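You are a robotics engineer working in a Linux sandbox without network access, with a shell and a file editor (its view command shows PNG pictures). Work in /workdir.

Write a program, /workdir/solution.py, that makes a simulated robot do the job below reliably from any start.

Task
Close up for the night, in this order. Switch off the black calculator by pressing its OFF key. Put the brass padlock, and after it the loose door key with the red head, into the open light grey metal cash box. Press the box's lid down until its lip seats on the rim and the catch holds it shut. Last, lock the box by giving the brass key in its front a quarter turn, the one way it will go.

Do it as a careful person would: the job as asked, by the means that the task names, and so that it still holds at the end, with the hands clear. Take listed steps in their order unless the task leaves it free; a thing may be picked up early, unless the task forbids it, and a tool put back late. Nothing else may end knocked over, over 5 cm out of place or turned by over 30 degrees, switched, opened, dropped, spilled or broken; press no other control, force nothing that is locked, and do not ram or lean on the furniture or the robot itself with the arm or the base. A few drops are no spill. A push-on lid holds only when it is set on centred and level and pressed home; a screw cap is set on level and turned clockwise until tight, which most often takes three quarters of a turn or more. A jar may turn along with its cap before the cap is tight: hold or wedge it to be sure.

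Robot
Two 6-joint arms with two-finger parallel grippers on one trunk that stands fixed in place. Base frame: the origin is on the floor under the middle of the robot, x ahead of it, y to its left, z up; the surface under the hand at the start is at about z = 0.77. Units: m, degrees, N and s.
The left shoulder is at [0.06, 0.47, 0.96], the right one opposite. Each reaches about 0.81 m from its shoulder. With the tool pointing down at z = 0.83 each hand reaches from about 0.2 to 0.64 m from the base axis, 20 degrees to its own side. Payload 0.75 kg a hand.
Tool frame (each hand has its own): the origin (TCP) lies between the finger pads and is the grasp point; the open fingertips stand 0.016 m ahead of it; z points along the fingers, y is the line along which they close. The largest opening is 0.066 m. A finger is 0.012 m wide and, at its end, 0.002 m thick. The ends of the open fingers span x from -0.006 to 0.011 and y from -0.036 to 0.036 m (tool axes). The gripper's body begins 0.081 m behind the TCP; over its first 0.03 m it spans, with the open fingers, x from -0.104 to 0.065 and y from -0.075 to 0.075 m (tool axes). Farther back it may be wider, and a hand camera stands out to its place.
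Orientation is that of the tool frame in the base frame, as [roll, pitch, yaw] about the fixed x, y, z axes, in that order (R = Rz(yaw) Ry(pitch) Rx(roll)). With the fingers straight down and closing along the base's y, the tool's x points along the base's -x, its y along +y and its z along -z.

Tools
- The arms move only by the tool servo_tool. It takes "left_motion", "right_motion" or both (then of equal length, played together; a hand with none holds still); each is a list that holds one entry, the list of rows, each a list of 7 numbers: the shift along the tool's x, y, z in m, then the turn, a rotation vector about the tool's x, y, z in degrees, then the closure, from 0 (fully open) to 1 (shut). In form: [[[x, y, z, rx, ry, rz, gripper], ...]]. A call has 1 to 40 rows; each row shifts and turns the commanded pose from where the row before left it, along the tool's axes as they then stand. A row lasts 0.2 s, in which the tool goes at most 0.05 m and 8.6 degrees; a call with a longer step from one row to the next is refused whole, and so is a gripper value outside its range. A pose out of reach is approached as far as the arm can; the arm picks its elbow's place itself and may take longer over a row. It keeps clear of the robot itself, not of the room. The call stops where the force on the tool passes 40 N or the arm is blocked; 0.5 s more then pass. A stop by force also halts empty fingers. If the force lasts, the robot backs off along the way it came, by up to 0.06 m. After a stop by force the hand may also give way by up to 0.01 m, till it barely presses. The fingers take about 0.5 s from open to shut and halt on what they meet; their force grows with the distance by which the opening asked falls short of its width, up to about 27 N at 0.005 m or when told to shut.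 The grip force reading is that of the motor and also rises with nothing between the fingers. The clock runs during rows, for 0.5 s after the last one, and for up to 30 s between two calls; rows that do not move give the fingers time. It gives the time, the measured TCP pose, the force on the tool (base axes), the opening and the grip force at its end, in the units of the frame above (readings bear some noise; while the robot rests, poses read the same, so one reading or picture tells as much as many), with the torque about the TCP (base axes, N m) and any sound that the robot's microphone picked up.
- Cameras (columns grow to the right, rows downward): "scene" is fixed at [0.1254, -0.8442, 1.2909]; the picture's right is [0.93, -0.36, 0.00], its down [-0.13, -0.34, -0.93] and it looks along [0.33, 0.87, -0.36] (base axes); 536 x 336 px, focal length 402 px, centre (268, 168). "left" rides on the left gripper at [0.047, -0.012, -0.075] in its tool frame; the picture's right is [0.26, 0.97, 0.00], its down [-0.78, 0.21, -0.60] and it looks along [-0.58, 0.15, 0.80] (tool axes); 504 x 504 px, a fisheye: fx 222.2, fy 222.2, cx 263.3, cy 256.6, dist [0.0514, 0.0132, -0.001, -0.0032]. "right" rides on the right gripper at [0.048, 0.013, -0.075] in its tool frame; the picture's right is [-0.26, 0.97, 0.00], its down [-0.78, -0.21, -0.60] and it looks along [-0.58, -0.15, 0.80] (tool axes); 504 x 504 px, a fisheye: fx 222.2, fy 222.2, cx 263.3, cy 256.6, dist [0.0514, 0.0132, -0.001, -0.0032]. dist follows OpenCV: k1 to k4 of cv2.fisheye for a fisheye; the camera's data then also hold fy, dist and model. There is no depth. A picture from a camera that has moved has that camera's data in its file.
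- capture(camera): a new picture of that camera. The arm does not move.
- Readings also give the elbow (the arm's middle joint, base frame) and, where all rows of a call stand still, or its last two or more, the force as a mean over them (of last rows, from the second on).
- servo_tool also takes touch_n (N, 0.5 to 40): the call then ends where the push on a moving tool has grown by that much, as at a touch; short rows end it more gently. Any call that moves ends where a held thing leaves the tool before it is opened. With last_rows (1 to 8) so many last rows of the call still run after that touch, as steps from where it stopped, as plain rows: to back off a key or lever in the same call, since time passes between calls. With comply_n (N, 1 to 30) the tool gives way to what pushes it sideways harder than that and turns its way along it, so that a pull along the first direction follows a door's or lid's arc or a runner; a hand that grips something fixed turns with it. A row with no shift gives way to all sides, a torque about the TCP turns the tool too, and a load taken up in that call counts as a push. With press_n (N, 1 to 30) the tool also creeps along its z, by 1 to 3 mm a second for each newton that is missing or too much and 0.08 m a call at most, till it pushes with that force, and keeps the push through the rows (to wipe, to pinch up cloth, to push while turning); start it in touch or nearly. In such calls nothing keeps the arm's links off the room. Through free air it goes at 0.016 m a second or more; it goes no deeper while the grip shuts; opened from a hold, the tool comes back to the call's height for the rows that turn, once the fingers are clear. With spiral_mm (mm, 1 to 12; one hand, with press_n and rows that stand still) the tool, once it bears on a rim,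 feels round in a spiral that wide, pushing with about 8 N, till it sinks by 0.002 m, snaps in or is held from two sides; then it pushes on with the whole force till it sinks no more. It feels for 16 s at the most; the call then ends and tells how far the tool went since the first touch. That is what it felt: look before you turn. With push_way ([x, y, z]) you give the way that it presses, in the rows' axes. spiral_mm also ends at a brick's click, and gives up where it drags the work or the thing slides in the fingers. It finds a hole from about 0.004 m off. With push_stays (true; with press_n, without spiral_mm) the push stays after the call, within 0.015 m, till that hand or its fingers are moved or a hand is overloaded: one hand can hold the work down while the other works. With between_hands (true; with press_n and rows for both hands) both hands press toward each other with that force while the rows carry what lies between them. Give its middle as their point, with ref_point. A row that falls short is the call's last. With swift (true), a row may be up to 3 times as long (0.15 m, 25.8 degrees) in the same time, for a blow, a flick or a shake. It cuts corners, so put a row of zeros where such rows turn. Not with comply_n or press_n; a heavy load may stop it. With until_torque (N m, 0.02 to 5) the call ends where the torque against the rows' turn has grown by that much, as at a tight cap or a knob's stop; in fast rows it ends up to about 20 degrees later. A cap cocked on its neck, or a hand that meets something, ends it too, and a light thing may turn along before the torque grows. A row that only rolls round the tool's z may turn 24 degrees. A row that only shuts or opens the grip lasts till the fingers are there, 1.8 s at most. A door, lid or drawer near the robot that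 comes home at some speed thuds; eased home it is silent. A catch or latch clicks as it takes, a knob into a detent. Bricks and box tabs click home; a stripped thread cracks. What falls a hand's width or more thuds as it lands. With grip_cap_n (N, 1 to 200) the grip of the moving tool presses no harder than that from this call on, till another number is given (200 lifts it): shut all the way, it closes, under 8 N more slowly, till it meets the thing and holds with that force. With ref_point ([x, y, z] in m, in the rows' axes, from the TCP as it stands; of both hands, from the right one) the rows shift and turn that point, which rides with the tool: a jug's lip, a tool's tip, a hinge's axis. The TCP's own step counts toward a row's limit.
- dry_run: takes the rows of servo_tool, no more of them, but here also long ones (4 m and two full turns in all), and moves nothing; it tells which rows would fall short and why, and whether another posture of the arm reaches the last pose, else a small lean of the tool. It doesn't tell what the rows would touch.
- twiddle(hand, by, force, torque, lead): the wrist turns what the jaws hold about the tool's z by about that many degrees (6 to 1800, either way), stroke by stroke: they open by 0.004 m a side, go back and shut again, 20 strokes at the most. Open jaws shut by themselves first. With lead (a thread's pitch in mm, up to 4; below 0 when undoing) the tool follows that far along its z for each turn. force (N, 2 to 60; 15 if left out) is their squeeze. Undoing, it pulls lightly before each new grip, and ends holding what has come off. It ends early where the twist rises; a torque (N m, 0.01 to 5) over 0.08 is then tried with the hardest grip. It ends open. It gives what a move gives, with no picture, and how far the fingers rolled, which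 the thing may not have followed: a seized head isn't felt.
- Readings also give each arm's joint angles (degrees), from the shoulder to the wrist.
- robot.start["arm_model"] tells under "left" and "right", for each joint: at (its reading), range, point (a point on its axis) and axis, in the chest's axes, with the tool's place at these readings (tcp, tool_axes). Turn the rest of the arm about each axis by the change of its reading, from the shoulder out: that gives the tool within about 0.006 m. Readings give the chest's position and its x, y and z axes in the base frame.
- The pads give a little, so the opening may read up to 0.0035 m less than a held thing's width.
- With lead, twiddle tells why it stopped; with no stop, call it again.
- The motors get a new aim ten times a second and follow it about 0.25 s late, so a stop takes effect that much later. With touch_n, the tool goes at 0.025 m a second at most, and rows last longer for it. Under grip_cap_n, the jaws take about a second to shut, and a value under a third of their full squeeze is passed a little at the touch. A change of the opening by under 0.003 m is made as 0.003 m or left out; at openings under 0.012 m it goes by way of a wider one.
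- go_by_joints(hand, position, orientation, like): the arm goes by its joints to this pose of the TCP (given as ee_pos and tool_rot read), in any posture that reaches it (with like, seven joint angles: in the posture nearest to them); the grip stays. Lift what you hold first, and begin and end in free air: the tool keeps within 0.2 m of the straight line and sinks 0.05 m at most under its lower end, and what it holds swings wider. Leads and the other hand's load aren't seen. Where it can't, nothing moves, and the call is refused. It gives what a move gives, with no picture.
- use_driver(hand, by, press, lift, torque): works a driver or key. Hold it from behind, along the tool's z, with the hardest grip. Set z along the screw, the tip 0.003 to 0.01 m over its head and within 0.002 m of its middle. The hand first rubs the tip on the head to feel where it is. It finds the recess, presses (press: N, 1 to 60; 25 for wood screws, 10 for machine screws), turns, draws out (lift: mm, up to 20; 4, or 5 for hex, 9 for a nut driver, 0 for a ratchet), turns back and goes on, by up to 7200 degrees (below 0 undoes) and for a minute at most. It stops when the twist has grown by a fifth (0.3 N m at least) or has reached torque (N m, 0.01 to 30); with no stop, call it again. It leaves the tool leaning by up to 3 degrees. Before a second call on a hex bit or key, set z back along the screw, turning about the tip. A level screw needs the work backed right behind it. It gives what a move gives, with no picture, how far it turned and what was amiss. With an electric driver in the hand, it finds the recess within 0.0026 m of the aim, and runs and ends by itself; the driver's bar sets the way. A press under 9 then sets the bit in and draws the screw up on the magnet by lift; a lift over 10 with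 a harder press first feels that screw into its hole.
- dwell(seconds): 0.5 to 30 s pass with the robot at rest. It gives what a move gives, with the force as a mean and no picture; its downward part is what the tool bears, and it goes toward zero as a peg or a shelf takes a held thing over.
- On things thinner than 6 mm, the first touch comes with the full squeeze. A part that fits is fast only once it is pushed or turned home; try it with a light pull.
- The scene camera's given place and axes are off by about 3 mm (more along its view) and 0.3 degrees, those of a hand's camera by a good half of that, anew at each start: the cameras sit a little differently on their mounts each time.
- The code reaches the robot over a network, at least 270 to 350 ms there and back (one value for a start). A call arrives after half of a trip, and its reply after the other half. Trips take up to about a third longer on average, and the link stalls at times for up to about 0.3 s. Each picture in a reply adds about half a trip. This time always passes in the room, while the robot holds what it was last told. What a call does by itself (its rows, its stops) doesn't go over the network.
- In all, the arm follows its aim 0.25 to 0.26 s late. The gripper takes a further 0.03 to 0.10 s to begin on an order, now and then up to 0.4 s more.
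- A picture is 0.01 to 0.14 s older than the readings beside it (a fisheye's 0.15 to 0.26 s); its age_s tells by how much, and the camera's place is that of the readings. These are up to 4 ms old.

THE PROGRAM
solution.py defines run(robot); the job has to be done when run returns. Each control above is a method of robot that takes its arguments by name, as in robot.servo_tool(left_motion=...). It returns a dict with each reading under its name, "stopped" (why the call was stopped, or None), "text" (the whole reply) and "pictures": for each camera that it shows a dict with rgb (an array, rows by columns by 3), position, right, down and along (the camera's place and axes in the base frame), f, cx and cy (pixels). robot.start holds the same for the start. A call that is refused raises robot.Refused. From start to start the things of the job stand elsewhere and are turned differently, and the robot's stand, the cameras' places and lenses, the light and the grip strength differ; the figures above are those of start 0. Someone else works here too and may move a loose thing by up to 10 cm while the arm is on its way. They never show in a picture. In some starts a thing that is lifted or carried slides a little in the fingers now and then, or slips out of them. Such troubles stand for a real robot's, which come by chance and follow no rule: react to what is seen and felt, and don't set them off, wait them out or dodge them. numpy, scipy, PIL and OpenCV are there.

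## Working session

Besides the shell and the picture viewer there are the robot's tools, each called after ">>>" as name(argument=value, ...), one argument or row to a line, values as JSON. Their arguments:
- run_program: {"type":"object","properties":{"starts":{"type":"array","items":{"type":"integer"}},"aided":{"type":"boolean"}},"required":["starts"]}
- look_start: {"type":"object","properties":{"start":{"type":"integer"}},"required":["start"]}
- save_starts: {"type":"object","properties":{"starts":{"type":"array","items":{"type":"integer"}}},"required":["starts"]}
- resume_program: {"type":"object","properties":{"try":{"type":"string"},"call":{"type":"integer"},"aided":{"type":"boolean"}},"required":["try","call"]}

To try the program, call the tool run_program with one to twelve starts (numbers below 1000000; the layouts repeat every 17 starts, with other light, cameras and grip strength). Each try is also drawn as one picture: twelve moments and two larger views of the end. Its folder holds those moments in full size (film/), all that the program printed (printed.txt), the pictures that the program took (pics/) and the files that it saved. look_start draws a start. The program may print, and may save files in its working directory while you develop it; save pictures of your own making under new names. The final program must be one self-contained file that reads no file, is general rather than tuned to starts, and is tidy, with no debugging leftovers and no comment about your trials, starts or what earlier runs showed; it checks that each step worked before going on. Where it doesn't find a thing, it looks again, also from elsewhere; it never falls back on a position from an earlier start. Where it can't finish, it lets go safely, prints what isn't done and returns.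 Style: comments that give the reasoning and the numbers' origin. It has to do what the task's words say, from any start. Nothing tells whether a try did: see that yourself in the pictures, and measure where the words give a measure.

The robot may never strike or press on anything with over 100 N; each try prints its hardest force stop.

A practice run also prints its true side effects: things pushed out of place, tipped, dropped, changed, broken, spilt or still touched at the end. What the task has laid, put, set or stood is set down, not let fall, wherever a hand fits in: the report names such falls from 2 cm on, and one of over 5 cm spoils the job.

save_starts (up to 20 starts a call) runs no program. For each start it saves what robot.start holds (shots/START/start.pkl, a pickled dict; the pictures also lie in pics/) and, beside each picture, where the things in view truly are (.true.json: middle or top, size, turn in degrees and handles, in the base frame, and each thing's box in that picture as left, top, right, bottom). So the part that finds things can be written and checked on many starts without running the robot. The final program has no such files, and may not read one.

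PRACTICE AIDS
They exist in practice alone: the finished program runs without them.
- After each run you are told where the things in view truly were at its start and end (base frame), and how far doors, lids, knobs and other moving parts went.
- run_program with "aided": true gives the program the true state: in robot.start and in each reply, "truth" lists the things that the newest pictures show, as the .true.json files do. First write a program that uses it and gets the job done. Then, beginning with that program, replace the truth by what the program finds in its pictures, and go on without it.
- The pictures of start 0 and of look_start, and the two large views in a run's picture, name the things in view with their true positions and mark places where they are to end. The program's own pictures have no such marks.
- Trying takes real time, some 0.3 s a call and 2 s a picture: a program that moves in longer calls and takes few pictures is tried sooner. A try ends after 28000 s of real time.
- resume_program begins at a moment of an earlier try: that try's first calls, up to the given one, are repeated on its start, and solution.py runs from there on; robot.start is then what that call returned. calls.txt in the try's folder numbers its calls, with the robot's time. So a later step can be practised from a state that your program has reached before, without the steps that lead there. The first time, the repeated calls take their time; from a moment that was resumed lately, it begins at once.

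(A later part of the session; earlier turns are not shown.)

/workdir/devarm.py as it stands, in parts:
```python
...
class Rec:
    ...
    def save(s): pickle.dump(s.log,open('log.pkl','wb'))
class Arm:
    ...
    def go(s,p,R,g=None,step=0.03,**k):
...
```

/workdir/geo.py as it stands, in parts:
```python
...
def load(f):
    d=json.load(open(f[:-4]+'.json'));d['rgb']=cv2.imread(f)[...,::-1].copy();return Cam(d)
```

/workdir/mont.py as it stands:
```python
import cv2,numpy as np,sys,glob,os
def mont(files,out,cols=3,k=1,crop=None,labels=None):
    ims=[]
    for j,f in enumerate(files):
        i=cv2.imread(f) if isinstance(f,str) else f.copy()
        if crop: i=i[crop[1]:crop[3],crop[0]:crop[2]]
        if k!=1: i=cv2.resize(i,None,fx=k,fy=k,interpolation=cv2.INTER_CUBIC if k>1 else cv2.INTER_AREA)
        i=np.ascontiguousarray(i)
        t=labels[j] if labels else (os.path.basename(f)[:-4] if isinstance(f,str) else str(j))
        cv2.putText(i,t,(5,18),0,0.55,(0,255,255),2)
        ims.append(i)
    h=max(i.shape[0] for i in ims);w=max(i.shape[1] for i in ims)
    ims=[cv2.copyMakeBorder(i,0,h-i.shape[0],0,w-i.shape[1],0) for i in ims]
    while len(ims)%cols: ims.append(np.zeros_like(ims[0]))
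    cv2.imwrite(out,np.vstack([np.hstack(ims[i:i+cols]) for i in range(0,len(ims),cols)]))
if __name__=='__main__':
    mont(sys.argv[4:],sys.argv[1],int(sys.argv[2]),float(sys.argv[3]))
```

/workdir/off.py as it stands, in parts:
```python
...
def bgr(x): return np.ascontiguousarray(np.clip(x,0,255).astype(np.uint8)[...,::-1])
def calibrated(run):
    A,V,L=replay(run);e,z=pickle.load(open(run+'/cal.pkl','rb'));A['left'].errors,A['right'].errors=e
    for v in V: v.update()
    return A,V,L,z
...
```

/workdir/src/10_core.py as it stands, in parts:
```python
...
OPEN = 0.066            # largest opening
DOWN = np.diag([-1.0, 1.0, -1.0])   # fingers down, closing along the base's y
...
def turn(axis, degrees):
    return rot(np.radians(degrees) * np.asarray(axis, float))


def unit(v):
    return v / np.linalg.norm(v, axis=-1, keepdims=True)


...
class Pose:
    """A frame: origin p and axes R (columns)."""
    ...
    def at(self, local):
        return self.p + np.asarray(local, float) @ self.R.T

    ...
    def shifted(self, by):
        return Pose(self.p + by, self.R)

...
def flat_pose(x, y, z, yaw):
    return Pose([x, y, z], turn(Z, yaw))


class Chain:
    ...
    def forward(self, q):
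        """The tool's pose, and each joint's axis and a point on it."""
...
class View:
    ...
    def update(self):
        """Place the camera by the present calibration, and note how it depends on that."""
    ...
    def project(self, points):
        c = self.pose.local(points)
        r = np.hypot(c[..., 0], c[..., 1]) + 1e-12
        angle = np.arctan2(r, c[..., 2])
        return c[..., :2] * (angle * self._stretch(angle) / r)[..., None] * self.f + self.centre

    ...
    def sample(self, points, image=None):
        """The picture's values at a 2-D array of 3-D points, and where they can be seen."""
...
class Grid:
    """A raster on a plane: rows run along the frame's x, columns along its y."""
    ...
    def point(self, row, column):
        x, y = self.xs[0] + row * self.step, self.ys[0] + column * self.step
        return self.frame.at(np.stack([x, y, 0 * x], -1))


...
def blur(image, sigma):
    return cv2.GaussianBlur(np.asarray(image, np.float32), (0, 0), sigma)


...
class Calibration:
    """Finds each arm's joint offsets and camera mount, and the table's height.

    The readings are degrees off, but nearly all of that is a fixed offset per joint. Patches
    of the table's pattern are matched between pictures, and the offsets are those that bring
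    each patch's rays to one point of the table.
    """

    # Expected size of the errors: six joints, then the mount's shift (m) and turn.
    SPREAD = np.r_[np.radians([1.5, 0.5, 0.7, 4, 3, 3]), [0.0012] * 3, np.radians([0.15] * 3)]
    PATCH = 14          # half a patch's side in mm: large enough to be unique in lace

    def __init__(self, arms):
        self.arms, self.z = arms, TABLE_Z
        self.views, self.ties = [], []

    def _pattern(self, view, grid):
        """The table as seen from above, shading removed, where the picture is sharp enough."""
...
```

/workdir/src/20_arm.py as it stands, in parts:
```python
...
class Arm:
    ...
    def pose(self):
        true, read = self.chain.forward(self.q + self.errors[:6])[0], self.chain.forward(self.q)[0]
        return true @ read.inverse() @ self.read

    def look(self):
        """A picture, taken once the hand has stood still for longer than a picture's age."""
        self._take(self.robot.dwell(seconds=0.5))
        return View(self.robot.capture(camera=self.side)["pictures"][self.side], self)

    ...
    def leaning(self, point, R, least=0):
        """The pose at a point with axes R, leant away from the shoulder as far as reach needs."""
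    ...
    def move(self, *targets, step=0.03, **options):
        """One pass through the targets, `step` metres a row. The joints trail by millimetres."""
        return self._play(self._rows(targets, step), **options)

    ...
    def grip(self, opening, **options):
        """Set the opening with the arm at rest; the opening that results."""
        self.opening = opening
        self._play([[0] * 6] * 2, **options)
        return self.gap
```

>>> run_program(
  starts=[0],
  aided=true,
)

```text
start 0: the program ran to its end; ended at 80 s after 53 calls; force stops 0; side effects: cash box lid is still touched; picture: runs/005_start0/film.png
truly, at the start (base frame, m): off key middle [0.665, -0.183, 0.787], slid to -0.0 (shut 0.0, open 0.002); padlock middle [0.421, -0.281, 0.779], turned -155.0 degrees; cash box top [0.5, 0.07, 0.775], turned -90.0 degrees; door key middle [0.476, -0.142, 0.772], turned 3.0 degrees; cash box lid middle [0.63, 0.071, 0.905], turned to 105.0 degrees (shut 0.0, open 105.0); cash box key middle [0.393, 0.07, 0.804], turned to 90.0 degrees (shut 0.0, open 90.0); lace mat middle [0.37, -0.19, 0.771], turned -89.0 degrees; cash box middle [0.5, 0.07, 0.798], turned -90.0 degrees
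truly, at the end (base frame, m): off key middle [0.665, -0.183, 0.787], slid to -0.0 (shut 0.0, open 0.002); padlock middle [0.421, -0.281, 0.779], turned -155.0 degrees; cash box top [0.5, 0.071, 0.775], turned -91.0 degrees; door key middle [0.476, -0.142, 0.772], turned 3.0 degrees; cash box lid middle [0.518, 0.071, 0.886], turned to 27.4 degrees (shut 0.0, open 105.0); cash box key middle [0.393, 0.072, 0.804], turned to 90.0 degrees (shut 0.0, open 90.0); cash box middle [0.5, 0.071, 0.798], turned -91.0 degrees; marker pen middle [0.72, 0.24, 0.779], turned -80.0 degrees; lace mat middle [0.37, -0.19, 0.771], turned -89.0 degrees; delivery card middle [0.72, 0.41, 0.771], turned -90.0 degrees; clear key middle [0.655, -0.121, 0.787], slid to -0.0 (shut 0.0, open 0.002); equals key middle [0.676, -0.117, 0.787], slid to -0.0 (shut 0.0, open 0.002); point key middle [0.697, -0.114, 0.787], slid to -0.0 (shut 0.0, open 0.002); eyelet box middle [0.85, 0.21, 0.795], turned -90.0 degrees; minus key middle [0.658, -0.141, 0.787], slid to -0.0 (shut 0.0, open 0.002); plus key middle [0.679, -0.138, 0.787], slid to -0.0 (shut 0.0, open 0.002)
truly, parts that move: off key slides from 0 (shut) to 2 (open) mm: -0 at the start, -0 to -0 on the way, -0 at the end; cash box lid turns from 0 (shut) to 105 (open) degrees: 105 at the start, 27.4 to 105 on the way, 27.4 at the end; cash box key turns from 0 (shut) to 90 (open) degrees: 90 at the start, 90 to 90 on the way, 90 at the end; clear key slides from 0 (shut) to 2 (open) mm: -0 at the start, -0 to -0 on the way, -0 at the end; equals key slides from 0 (shut) to 2 (open) mm: -0 at the start, -0 to -0 on the way, -0 at the end; minus key slides from 0 (shut) to 2 (open) mm: -0 at the start, -0 to -0 on the way, -0 at the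 end; plus key slides from 0 (shut) to 2 (open) mm: -0 at the start, -0 to -0 on the way, -0 at the end; divide key slides from 0 (shut) to 2 (open) mm: -0 at the start, -0 to -0 on the way, -0 at the end
True 0.7712963698771652
[-0.98 -0.74  0.67  2.39 -0.19  1.94] [-0.1  1.4 -1.3] [-0.06  0.03 -0.02]
[-0.33  0.04 -0.19  1.06 -0.11 -0.09] [ 0.9  0.1 -4.8] [ 0.01 -0.16 -0.  ]
calls 29
[0.6306 0.18   0.9538] [[-0.2346  0.9217  0.3091]
 [ 0.4226  0.383  -0.8214]
 [-0.8754 -0.062  -0.4794]] [ 0.243   0.7111  1.1948  1.1895  0.8922 -1.5411]
95 [('cash box lid', 103.2, [0.627, 0.071, 0.907])] [22.1, -6.5, -5.6] None []
85 [('cash box lid', 91.3, [0.61, 0.072, 0.913])] [20.9, -5.9, -6.2] None []
75 [('cash box lid', 82.5, [0.596, 0.072, 0.916])] [19.3, -5.9, -5.4] None []
65 [('cash box lid', 56.0, [0.555, 0.071, 0.911])] [18.1, -3.9, -4.7] None []
55 [('cash box lid', 46.5, [0.541, 0.071, 0.905])] [17.2, -4.8, -6.0] None []
45 [('cash box lid', 37.6, [0.529, 0.071, 0.897])] [16.6, -4.0, -6.8] None []
35 [('cash box lid', 27.9, [0.518, 0.071, 0.886])] [15.7, -4.8, -7.8] None []
```

```bash
cd /workdir; P=runs/005_start0/pics; ls $P/*png | tail -14 | tr '\n' ' '; S=($P/*scene.png); L=($P/*left.png); python3 mont.py v/a.png 3 1 ${S[1]} ${S[2]} ${S[-1]} ${L[-3]} ${L[-2]} ${L[-1]}
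```

```text
runs/005_start0/pics/028_right.png runs/005_start0/pics/032_right.png runs/005_start0/pics/036_right.png runs/005_start0/pics/042_left.png runs/005_start0/pics/043_scene.png runs/005_start0/pics/046_left.png runs/005_start0/pics/048_scene.png runs/005_start0/pics/050_scene.png runs/005_start0/pics/052_scene.png runs/005_start0/pics/054_scene.png runs/005_start0/pics/056_scene.png runs/005_start0/pics/058_scene.png runs/005_start0/pics/060_scene.png runs/005_start0/pics/062_left.png 
```

View /workdir/v/a.png

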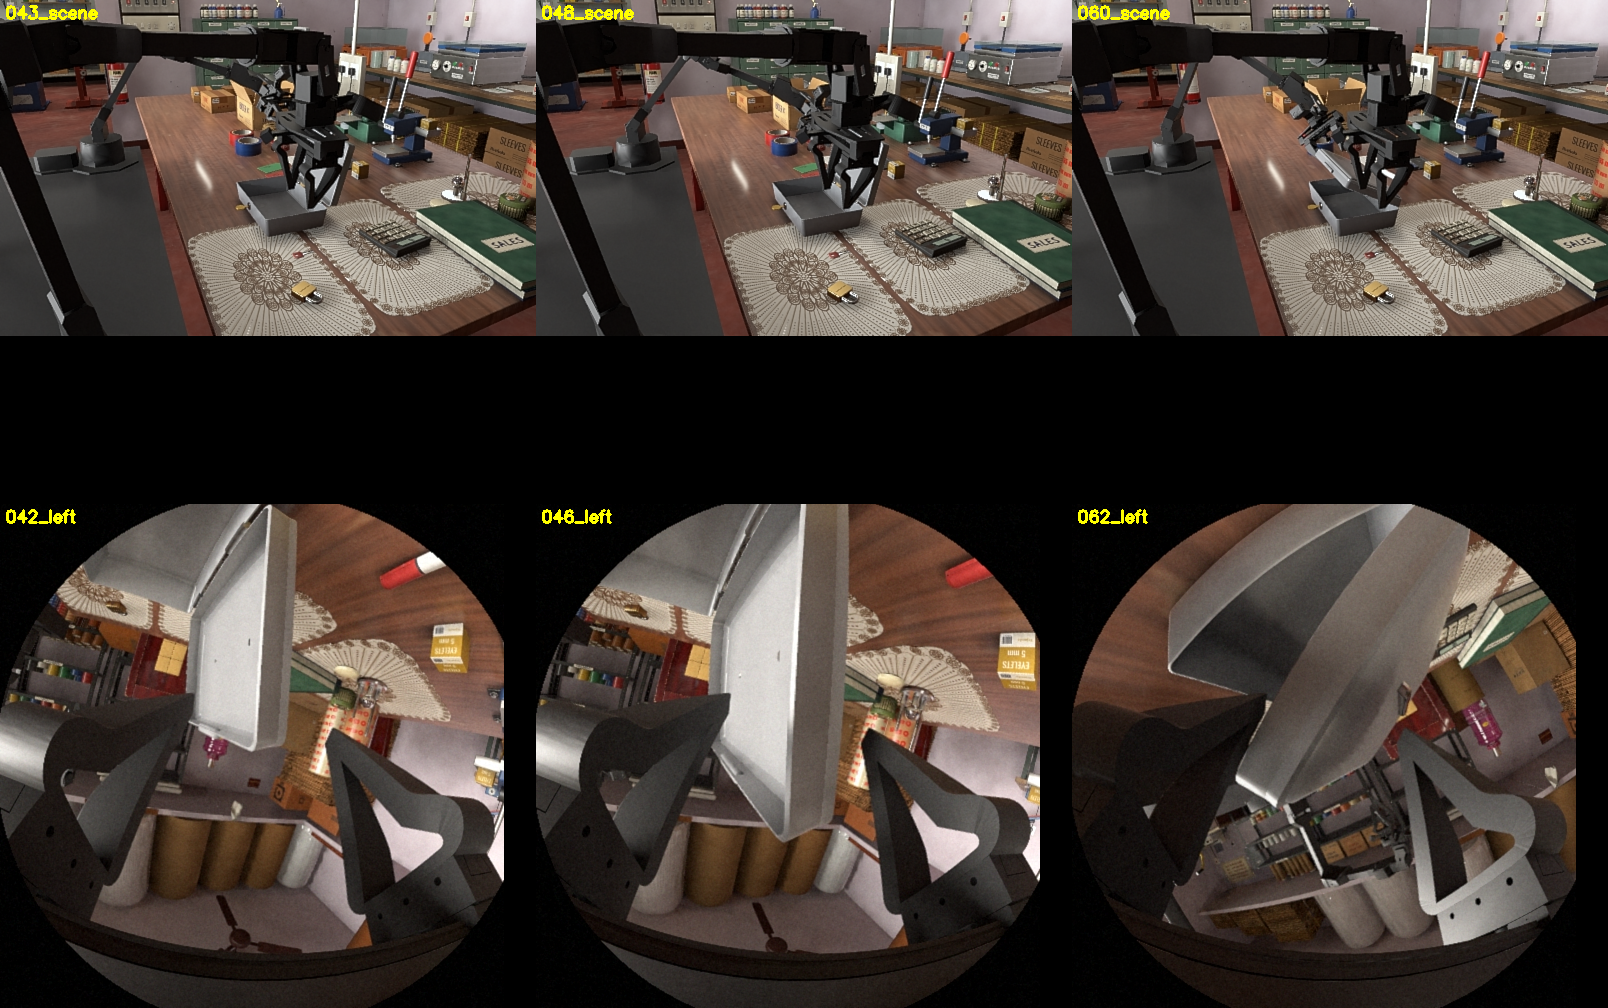

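```bash
cd /workdir; cp cal0.pkl runs/005_start0/cal.pkl; cat > /tmp/a.py <<'E'
import sys;sys.path.insert(0,'/workdir')
from off import *
ims=[];lab=[]
for run in ['004_start7','004_start4','004_start16','005_start0']:
  A,V,L,z=calibrated('runs/'+run)
  for h in['right','left']:
    W=[v for v in V if v.arm.side==h];im=np.percentile([v.rgb for v in W],75,axis=0);v=W[2]
    tool=v.arm.chain.forward(v.q+v.arm.errors[:6])[0]
    P=[[x,s*y,.016] for s in(-1,1) for x in(-.006,.006,.011) for y in(.033,.036)]
    u=v.project(tool.at(P));e=v.arm.errors.copy();v.arm.errors=np.r_[e[:6],np.zeros(6)];v.update();u0=v.project(tool.at(P));v.arm.errors=e
    for s in(0,1):
        c=u0[6*s:6*s+6].mean(0).astype(int);k=5
        o=cv2.resize(bgr(im)[c[1]-20:c[1]+20,c[0]-20:c[0]+20],None,fx=k,fy=k,interpolation=cv2.INTER_CUBIC)
        for U,col in((u,(0,255,0)),(u0,(0,0,255))):
            for p in U[6*s:6*s+6]: cv2.circle(o,tuple(((p-c+20.5)*k).astype(int)),2,col,-1)
        ims.append(o);lab.append(run[9:]+h[0]+' '+str((e[6:9]*1000).round(1).tolist() if s==0 else ''))
mont(ims,'v/a.png',8,1,labels=lab)
E
time python3 /tmp/a.py
```

```text
real	0m1.740s
user	0m1.647s
sys	0m0.212s
```

View /workdir/v/a.png

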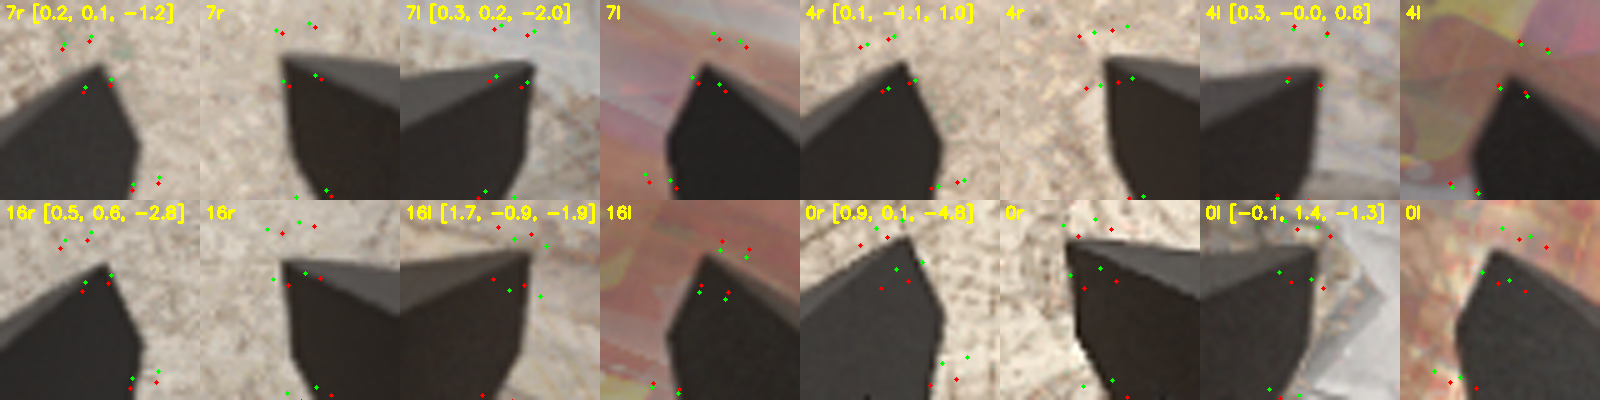

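```bash
cd /workdir; sed -i 's/\[0.0012\] \* 3, np.radians(\[0.15\] \* 3)\]/[0.001, 0.001, 0.002],\n                   np.radians([0.15] * 3)]/' src/10_core.py; cat > solution.py <<'E'
import sys,glob,pickle;sys.path.insert(0,'/workdir')
exec(''.join(open(f).read() for f in sorted(glob.glob('/workdir/src/*.py'))))
from devarm import Rec
np.set_printoptions(precision=4,suppress=True,linewidth=200)
def tr(robot,*names,cam='scene'):
    T=robot.capture(camera=cam)['truth']
    return [(t['name'],t.get('now'),t['centre']) for t in T if t['name'] in names and 'centre' in t]
def lidframe(box,th): return box@Pose([.086,0,.056],turn(Y,th))
def fork(box,th,a,b):
    F=lidframe(box,th);a,b=np.radians([a,b])
    z=np.array([np.cos(a)*np.sin(b),-np.cos(a)*np.cos(b),np.sin(a)]);y=-unit(Z-z*z[2])
    return F@Pose([-.135,.11,.01],np.c_[np.cross(y,z),y,z])
def run(robot):
    robot=Rec(robot)
    s0=pickle.load(open('/workdir/shots/0/start.pkl','rb'))
    robot.start={**s0,**robot.start}
    try: main(robot)
    finally: robot.save()
def st(l): return l.pose.p,l.reply['left_ft_force'],l.reply['stopped'],l.gap,{k:v for k,v in l.reply.items() if not k.startswith(('left','right','chest','text','clock','stopped','truth','pictures'))}
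def main(robot):
    l=Arm(robot,'left');r=Arm(robot,'right')
    (l.errors,r.errors),z=pickle.load(open('/workdir/cal0.pkl','rb'))
    box=flat_pose(.5,.07,.77,0)
    P=fork(box,105,25,25)
    l.go(Pose(P.at([0,0,-.06]),P.R),within=.003);l.go(P,within=.003)
    F=lambda th:fork(box,th,np.interp(th,[30,105],[-30,25]),np.interp(th,[30,105],[10,25]))
    l.move(*[F(t) for t in(95,85,75,65,55,45,35)],step=.008);print(st(l),tr(robot,'cash box lid'))
    # lower fingertip just over the rim
    P=F(25);tip=np.array([0,.034,.016]);print(P.at(tip))
    for y,zz in[(.108,.075),(.112,.066),(.118,.061),(.124,.058),(.14,.056)]:
        T=Pose(box.at([-.045,y,zz])-P.R@tip,P.R);l.move(T,step=.004);print(l.pose.at(tip),st(l),tr(robot,'cash box lid','cash box'))
    l.go(T.shifted([0,.03,.08]));l.grip(0)
    T=l.leaning(box.at([-.062,0,.12]),DOWN,10);l.go(T);l.look()
    for zz in[.1,.092,.088,.084,.08,.076,.072]:
        l.move(Pose(box.at([-.062,0,zz]),T.R),step=.004);print(zz,st(l),tr(robot,'cash box lid'))
        if 'click' in l.reply['text']: print(l.reply['text'][-300:]);break
    l.go(T);print(tr(robot,'cash box lid'));l.grip(OPEN)
    R=turn(Y,-30)@DOWN
    l.go(Pose(box.at([-.15,0,.12]),R));l.look();l.go(Pose(box.at([-.125,0,.07]),R),within=.002);l.look()
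    print('calls',len(robot.log)-1)
E
```

```text
(no output)
```

>>> resume_program(
  try="runs/005_start0",
  call=29,
  aided=true,
)

```text
start 0: the program ran to its end; ended at 116 s after 48 calls; force stops 2, the hardest at 40 N; side effects: none; picture: runs/006_start0/film.png
truly, at the start (base frame, m): off key middle [0.665, -0.183, 0.787], slid to -0.0 (shut 0.0, open 0.002); padlock middle [0.421, -0.281, 0.779], turned -155.0 degrees; cash box top [0.5, 0.07, 0.775], turned -90.0 degrees; door key middle [0.476, -0.142, 0.772], turned 3.0 degrees; cash box lid middle [0.63, 0.071, 0.905], turned to 105.0 degrees (shut 0.0, open 105.0); cash box key middle [0.393, 0.07, 0.804], turned to 90.0 degrees (shut 0.0, open 90.0); lace mat middle [0.37, -0.19, 0.771], turned -89.0 degrees; cash box middle [0.5, 0.07, 0.798], turned -90.0 degrees
truly, at the end (base frame, m): off key middle [0.665, -0.183, 0.787], slid to -0.0 (shut 0.0, open 0.002); padlock middle [0.421, -0.282, 0.779], turned -156.0 degrees; door key middle [0.476, -0.143, 0.772], turned 2.0 degrees; cash box lid middle [0.502, 0.071, 0.848], turned to -0.0 degrees (shut 0.0, open 105.0); cash box key middle [0.397, 0.073, 0.804], turned to 90.0 degrees (shut 0.0, open 90.0); cash box middle [0.504, 0.07, 0.798], turned -91.0 degrees; lace mat middle [0.37, -0.191, 0.771], turned -89.0 degrees; clear key middle [0.655, -0.121, 0.787], slid to -0.0 (shut 0.0, open 0.002); minus key middle [0.658, -0.141, 0.787], slid to -0.0 (shut 0.0, open 0.002); equals key middle [0.676, -0.117, 0.787], slid to -0.0 (shut 0.0, open 0.002); divide key middle [0.662, -0.162, 0.787], slid to -0.0 (shut 0.0, open 0.002); plus key middle [0.68, -0.138, 0.787], slid to -0.0 (shut 0.0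, open 0.002); point key middle [0.698, -0.114, 0.787], slid to -0.0 (shut 0.0, open 0.002); lace mat middle [0.665, -0.165, 0.771], turned -89.0 degrees; times key middle [0.683, -0.159, 0.787], slid to -0.0 (shut 0.0, open 0.002); three key middle [0.701, -0.135, 0.787], slid to -0.0 (shut 0.0, open 0.002)
truly, parts that move: off key slides from 0 (shut) to 2 (open) mm: -0 at the start, -0 to -0 on the way, -0 at the end; cash box lid turns from 0 (shut) to 105 (open) degrees: 105 at the start, -0 to 105 on the way, -0 at the end; cash box key turns from 0 (shut) to 90 (open) degrees: 90 at the start, 90 to 90 on the way, 90 at the end; clear key slides from 0 (shut) to 2 (open) mm: -0 at the start, -0 to -0 on the way, -0 at the end; equals key slides from 0 (shut) to 2 (open) mm: -0 at the start, -0 to -0 on the way, -0 at the end; minus key slides from 0 (shut) to 2 (open) mm: -0 at the start, -0 to -0 on the way, -0 at the end; plus key slides from 0 (shut) to 2 (open) mm: -0 at the start, -0 to -0 on the way, -0 at the end; divide key slides from 0 (shut) to 2 (open) mm: -0 at the start, -0 to -0 on the way, -0 at the end
(array([0.4825, 0.1777, 0.8941]), [17.7, -4.2, -9.8], None, 0.066, {}) [('cash box lid', 21.3, [0.512, 0.071, 0.878])]
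[0.4516 0.1831 0.8584]
[0.4555 0.1797 0.844 ] (array([0.4716, 0.1765, 0.8778]), [17.4, -3.7, -9.8], None, 0.066, {}) [('cash box lid', 13.0, [0.505, 0.071, 0.867]), ('cash box', None, [0.5, 0.071, 0.798])]
[0.4549 0.18   0.8432] (array([0.4708, 0.1768, 0.8772]), [11.5, -3.2, -5.3], None, 0.066, {}) [('cash box lid', 12.4, [0.505, 0.071, 0.866]), ('cash box', None, [0.5, 0.071, 0.798])]
[0.4592 0.1855 0.8413] (array([0.4747, 0.1825, 0.8754]), [0.2, -1.4, 2.7], None, 0.066, {}) [('cash box lid', 10.7, [0.504, 0.072, 0.864]), ('cash box', None, [0.501, 0.072, 0.798])]
[0.4562 0.1937 0.8297] (array([0.4723, 0.1907, 0.8635]), [2.4, -2.4, 1.2], None, 0.066, {}) [('cash box lid', 4.7, [0.501, 0.072, 0.855]), ('cash box', None, [0.501, 0.072, 0.798])]
[0.4549 0.21   0.8262] (array([0.4715, 0.207 , 0.8598]), [1.8, -1.7, 3.0], None, 0.066, {'heard': 'click'}) [('cash box lid', -0.0, [0.499, 0.073, 0.848]), ('cash box', None, [0.501, 0.073, 0.798])]
0.1 (array([0.4404, 0.0692, 0.8746]), [2.4, -3.0, 5.2], None, 0.0, {}) [('cash box lid', -0.0, [0.499, 0.073, 0.848])]
0.092 (array([0.4411, 0.0683, 0.8722]), [6.5, -7.4, 18.2], None, 0.0, {}) [('cash box lid', -0.0, [0.499, 0.072, 0.847])]
0.088 (array([0.4413, 0.0681, 0.8721]), [-0.5, 2.0, 24.0], None, 0.0, {}) [('cash box lid', -0.0, [0.5, 0.072, 0.847])]
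0.084 (array([0.4416, 0.0677, 0.8719]), [-0.7, 3.5, 35.3], None, 0.0, {}) [('cash box lid', -0.0, [0.5, 0.071, 0.847])]
0.08 (array([0.4417, 0.0652, 0.8731]), [2.0, -2.8, -0.3], 'stopped in row 5 (left hand): the force on the tool passed its limit at 40 N (the readings are from after the stop); the commanded pose is now the measured one', 0.0, {'stops so far': '1, the hardest at 40 N'}) [('cash box lid', -0.0, [0.5, 0.072, 0.848])]
0.076 (array([0.4425, 0.0663, 0.8723]), [0.5, -2.3, 19.0], None, 0.0, {'stops so far': '1, the hardest at 40 N'}) [('cash box lid', -0.0, [0.5, 0.072, 0.847])]
0.072 (array([0.4439, 0.0642, 0.8725]), [1.2, -2.2, 2.8], 'stopped in row 8 (left hand): the force on the tool passed its limit at 40 N (the readings are from after the stop); the commanded pose is now the measured one', 0.0, {'stops so far': '2, the hardest at 40 N'}) [('cash box lid', -0.0, [0.502, 0.071, 0.848])]
[('cash box lid', -0.0, [0.502, 0.071, 0.848])]
calls 48
```

```bash
cd /workdir; P=runs/006_start0/pics; S=($P/*scene.png); L=($P/*left.png); python3 mont.py v/a.png 3 1 ${L[-3]} ${L[-2]} ${L[-1]}; python3 -c "
from mont import *
import glob
S=sorted(glob.glob('$P/*scene.png'));mont([S[-14],S[-10],S[-1]],'v/b.png',3,3,(200,100,368,250))
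a=cv2.imread('v/a.png');b=cv2.imread('v/b.png');cv2.imwrite('v/a.png',np.vstack([a,b]))"; tail -3 runs/006_start0/calls.txt
```

```text
75 114.0 s servo_tool
76 115.4 s dwell
77 115.7 s capture
```

View /workdir/v/a.png

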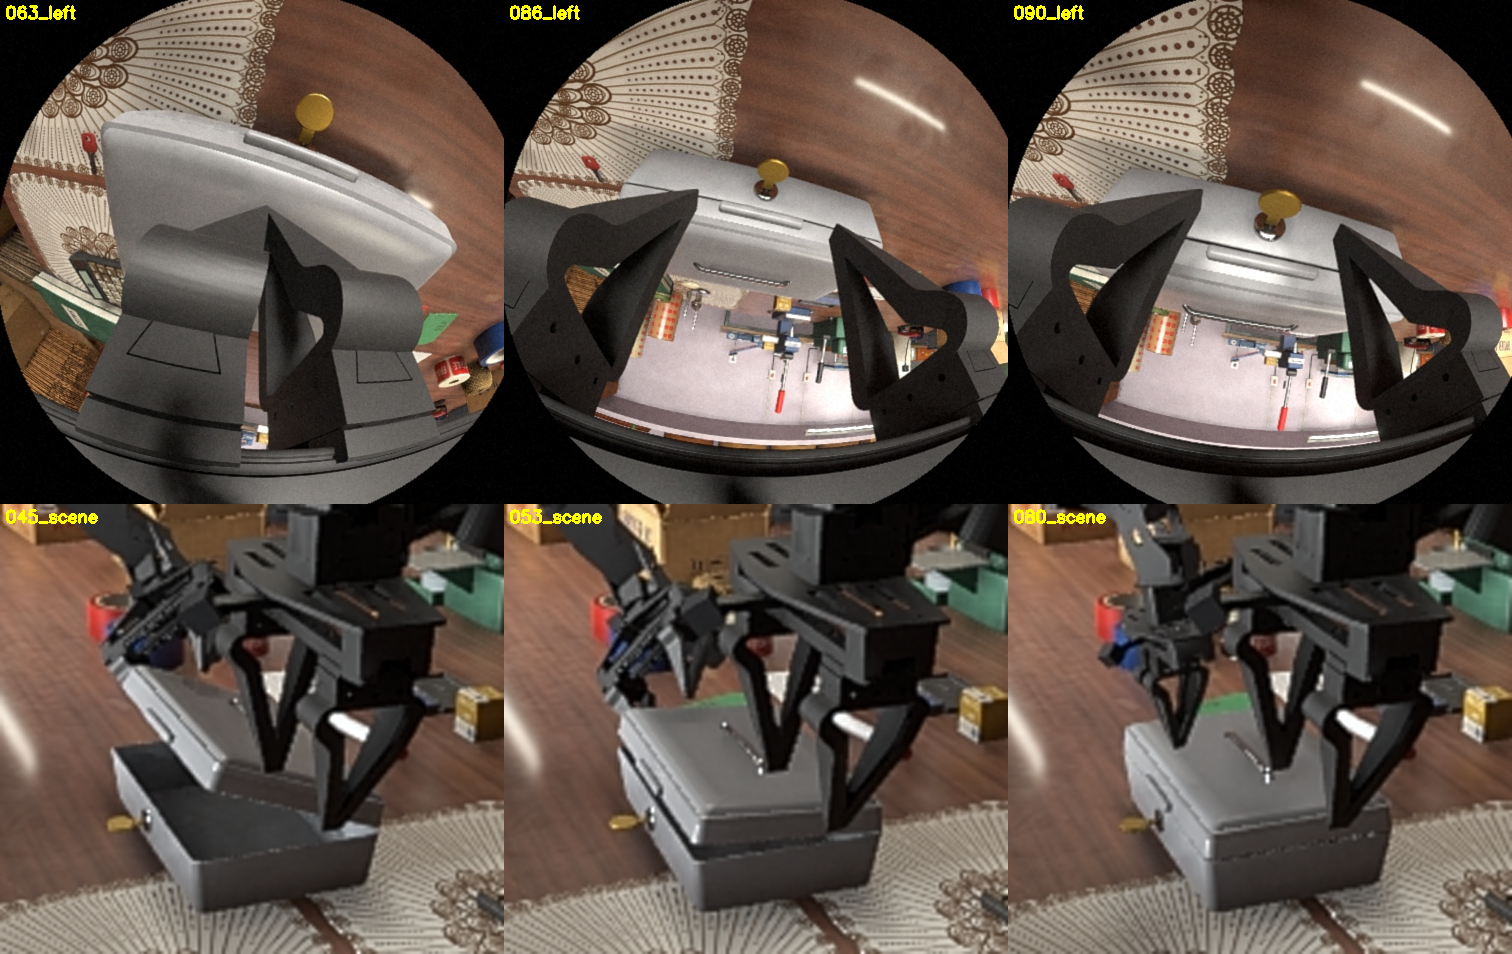

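```bash
cd /workdir; python3 - <<'E'
s=open('solution.py').read()
s=s[:s.index('def main(robot)')]+'''
def bow(v,guess):
    g=Grid(flat_pose(*guess,0),(-.03,.03),(-.03,.03),.0004);im,seen=v.sample(g.points)
    m=((im[...,1]-im[...,2])/(im.sum(2)+30)>.14).astype(np.uint8)
    d=cv2.distanceTransform(m,cv2.DIST_L2,5);r,c=np.unravel_index(blur(d,2).argmax(),d.shape)
    return g.point(r,c),d.max()*g.step
def main(robot):
    l=Arm(robot,'left');r=Arm(robot,'right')
    (l.errors,r.errors),z=pickle.load(open('/workdir/cal0.pkl','rb'))
    R=turn(Y,-30)@DOWN;corner=np.array([.008,0,.016])
    b,rad=bow(l.look(),[.397,.073,.805]);print(b,rad)
    at=lambda y,z:Pose(b+[-.001,y,z]-R@corner,R)
    l.opening=.036
    l.go(at(-.012,.02),within=.002);b,rad=bow(l.look(),b);print(b,rad)
    def show(): print((l.pose.at(corner)-b)*1000,st(l)[1:],tr(robot,'cash box key',cam='left'))
    l.go(at(-.012,.007),within=.001);show()
    for zz in[0,-.004,-.008,-.012]:
        l.move(at(-.012,zz),step=.002);show()
    l.move(at(-.015,-.012),step=.002);show()
    l.go(at(0,-.012),within=.0015);show()
    l.grip(0);show();tr(robot)
    P=at(0,-.012);c=b
    l.move(Pose(c+turn(X,-6)@(P.p-c),turn(X,-6)@P.R));show()
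    l.grip(.03);show()
    l.go(at(0,.03));show()
'''
open('solution.py','w').write(s)
E
```

```text
(no output)
```

>>> resume_program(
  try="runs/006_start0",
  call=77,
  aided=true,
)

```text
start 0: the program ran to its end; ended at 153 s after 37 calls; force stops 2, the hardest at 40 N; side effects: none; picture: runs/007_start0/film.png
truly, at the start (base frame, m): off key middle [0.665, -0.183, 0.787], slid to -0.0 (shut 0.0, open 0.002); padlock middle [0.421, -0.281, 0.779], turned -155.0 degrees; cash box top [0.5, 0.07, 0.775], turned -90.0 degrees; door key middle [0.476, -0.142, 0.772], turned 3.0 degrees; cash box lid middle [0.63, 0.071, 0.905], turned to 105.0 degrees (shut 0.0, open 105.0); cash box key middle [0.393, 0.07, 0.804], turned to 90.0 degrees (shut 0.0, open 90.0); lace mat middle [0.37, -0.19, 0.771], turned -89.0 degrees; cash box middle [0.5, 0.07, 0.798], turned -90.0 degrees
truly, at the end (base frame, m): off key middle [0.665, -0.183, 0.787], slid to -0.0 (shut 0.0, open 0.002); padlock middle [0.421, -0.282, 0.779], turned -156.0 degrees; door key middle [0.477, -0.143, 0.772], turned 2.0 degrees; cash box lid middle [0.504, 0.071, 0.848], turned to -0.0 degrees (shut 0.0, open 105.0); cash box key middle [0.399, 0.071, 0.804], turned to -0.0 degrees (shut 0.0, open 90.0); cash box middle [0.506, 0.071, 0.798], turned -90.0 degrees; lace mat middle [0.37, -0.191, 0.771], turned -89.0 degrees; clear key middle [0.655, -0.121, 0.787], slid to -0.0 (shut 0.0, open 0.002); minus key middle [0.658, -0.141, 0.787], slid to -0.0 (shut 0.0, open 0.002); equals key middle [0.676, -0.117, 0.787], slid to -0.0 (shut 0.0, open 0.002); plus key middle [0.68, -0.138, 0.787], slid to -0.0 (shut 0.0, open 0.002); divide key middle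 [0.662, -0.162, 0.787], slid to -0.0 (shut 0.0, open 0.002); point key middle [0.698, -0.114, 0.787], slid to -0.0 (shut 0.0, open 0.002); lace mat middle [0.665, -0.165, 0.771], turned -89.0 degrees; marker pen middle [0.72, 0.24, 0.779], turned -80.0 degrees; times key middle [0.683, -0.159, 0.787], slid to -0.0 (shut 0.0, open 0.002)
truly, parts that move: off key slides from 0 (shut) to 2 (open) mm: -0 at the start, -0 to -0 on the way, -0 at the end; cash box lid turns from 0 (shut) to 105 (open) degrees: 105 at the start, -0 to 105 on the way, -0 at the end; cash box key turns from 0 (shut) to 90 (open) degrees: 90 at the start, -0 to 90 on the way, -0 at the end; divide key slides from 0 (shut) to 2 (open) mm: -0 at the start, -0 to -0 on the way, -0 at the end; minus key slides from 0 (shut) to 2 (open) mm: -0 at the start, -0 to -0 on the way, -0 at the end; percent key slides from 0 (shut) to 2 (open) mm: -0 at the start, -0 to -0 on the way, -0 at the end; equals key slides from 0 (shut) to 2 (open) mm: -0 at the start, -0 to -0 on the way, -0 at the end; clear key slides from 0 (shut) to 2 (open) mm: -0 at the start, -0 to -0 on the way, -0 at the end
[0.395  0.0746 0.805 ] 0.011678759
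[0.395  0.0742 0.805 ] 0.011745118
[ -3.422  -10.622    4.5434] ([-6.4, 11.6, 0.6], None, 0.036, {'stops so far': '2, the hardest at 40 N'}) [('cash box key', 90.0, [0.397, 0.073, 0.804])]
[ -0.9036 -12.1712   3.1384] ([-7.7, 13.7, 3.9], None, 0.036, {'stops so far': '2, the hardest at 40 N'}) [('cash box key', 90.0, [0.397, 0.073, 0.804])]
[  0.7246 -16.3131   2.7939] ([-1.2, -0.9, 8.2], None, 0.036, {'stops so far': '2, the hardest at 40 N'}) [('cash box key', 90.0, [0.397, 0.073, 0.804])]
[  1.7718 -16.9942   2.5773] ([-2.8, -3.1, 15.9], None, 0.0362, {'stops so far': '2, the hardest at 40 N'}) [('cash box key', 87.0, [0.397, 0.072, 0.804])]
[  2.3991 -16.965    1.5162] ([-6.0, 7.3, 23.9], None, 0.0365, {'stops so far': '2, the hardest at 40 N'}) [('cash box key', 26.6, [0.398, 0.071, 0.804])]
[ -5.0658  -5.2444 -32.3467] ([-4.7, 10.8, 8.9], None, 0.036, {'stops so far': '2, the hardest at 40 N'}) [('cash box key', 26.6, [0.398, 0.071, 0.804])]
[ -1.8592   0.9149 -12.7849] ([0.4, -1.0, -7.4], None, 0.036, {'stops so far': '2, the hardest at 40 N'}) [('cash box key', 26.6, [0.398, 0.071, 0.804])]
[ -1.8669   0.0049 -11.4987] ([4.1, -6.0, -3.0], None, 0.0026, {'stops so far': '2, the hardest at 40 N'}) [('cash box key', 0.3, [0.398, 0.073, 0.804])]
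[ -1.0716  -2.4235 -11.6442] ([8.0, -13.0, 0.2], None, 0.0036, {'stops so far': '2, the hardest at 40 N'}) [('cash box key', -0.0, [0.399, 0.071, 0.804])]
[-0.8465 -2.9491 -9.8988] ([2.0, -3.3, -8.1], None, 0.0305, {'stops so far': '2, the hardest at 40 N'}) [('cash box key', -0.0, [0.399, 0.071, 0.804])]
[-1.7516  0.2067 32.158 ] ([0.3, 3.5, -6.9], None, 0.0305, {'stops so far': '2, the hardest at 40 N'}) [('cash box key', -0.0, [0.399, 0.071, 0.804])]
```

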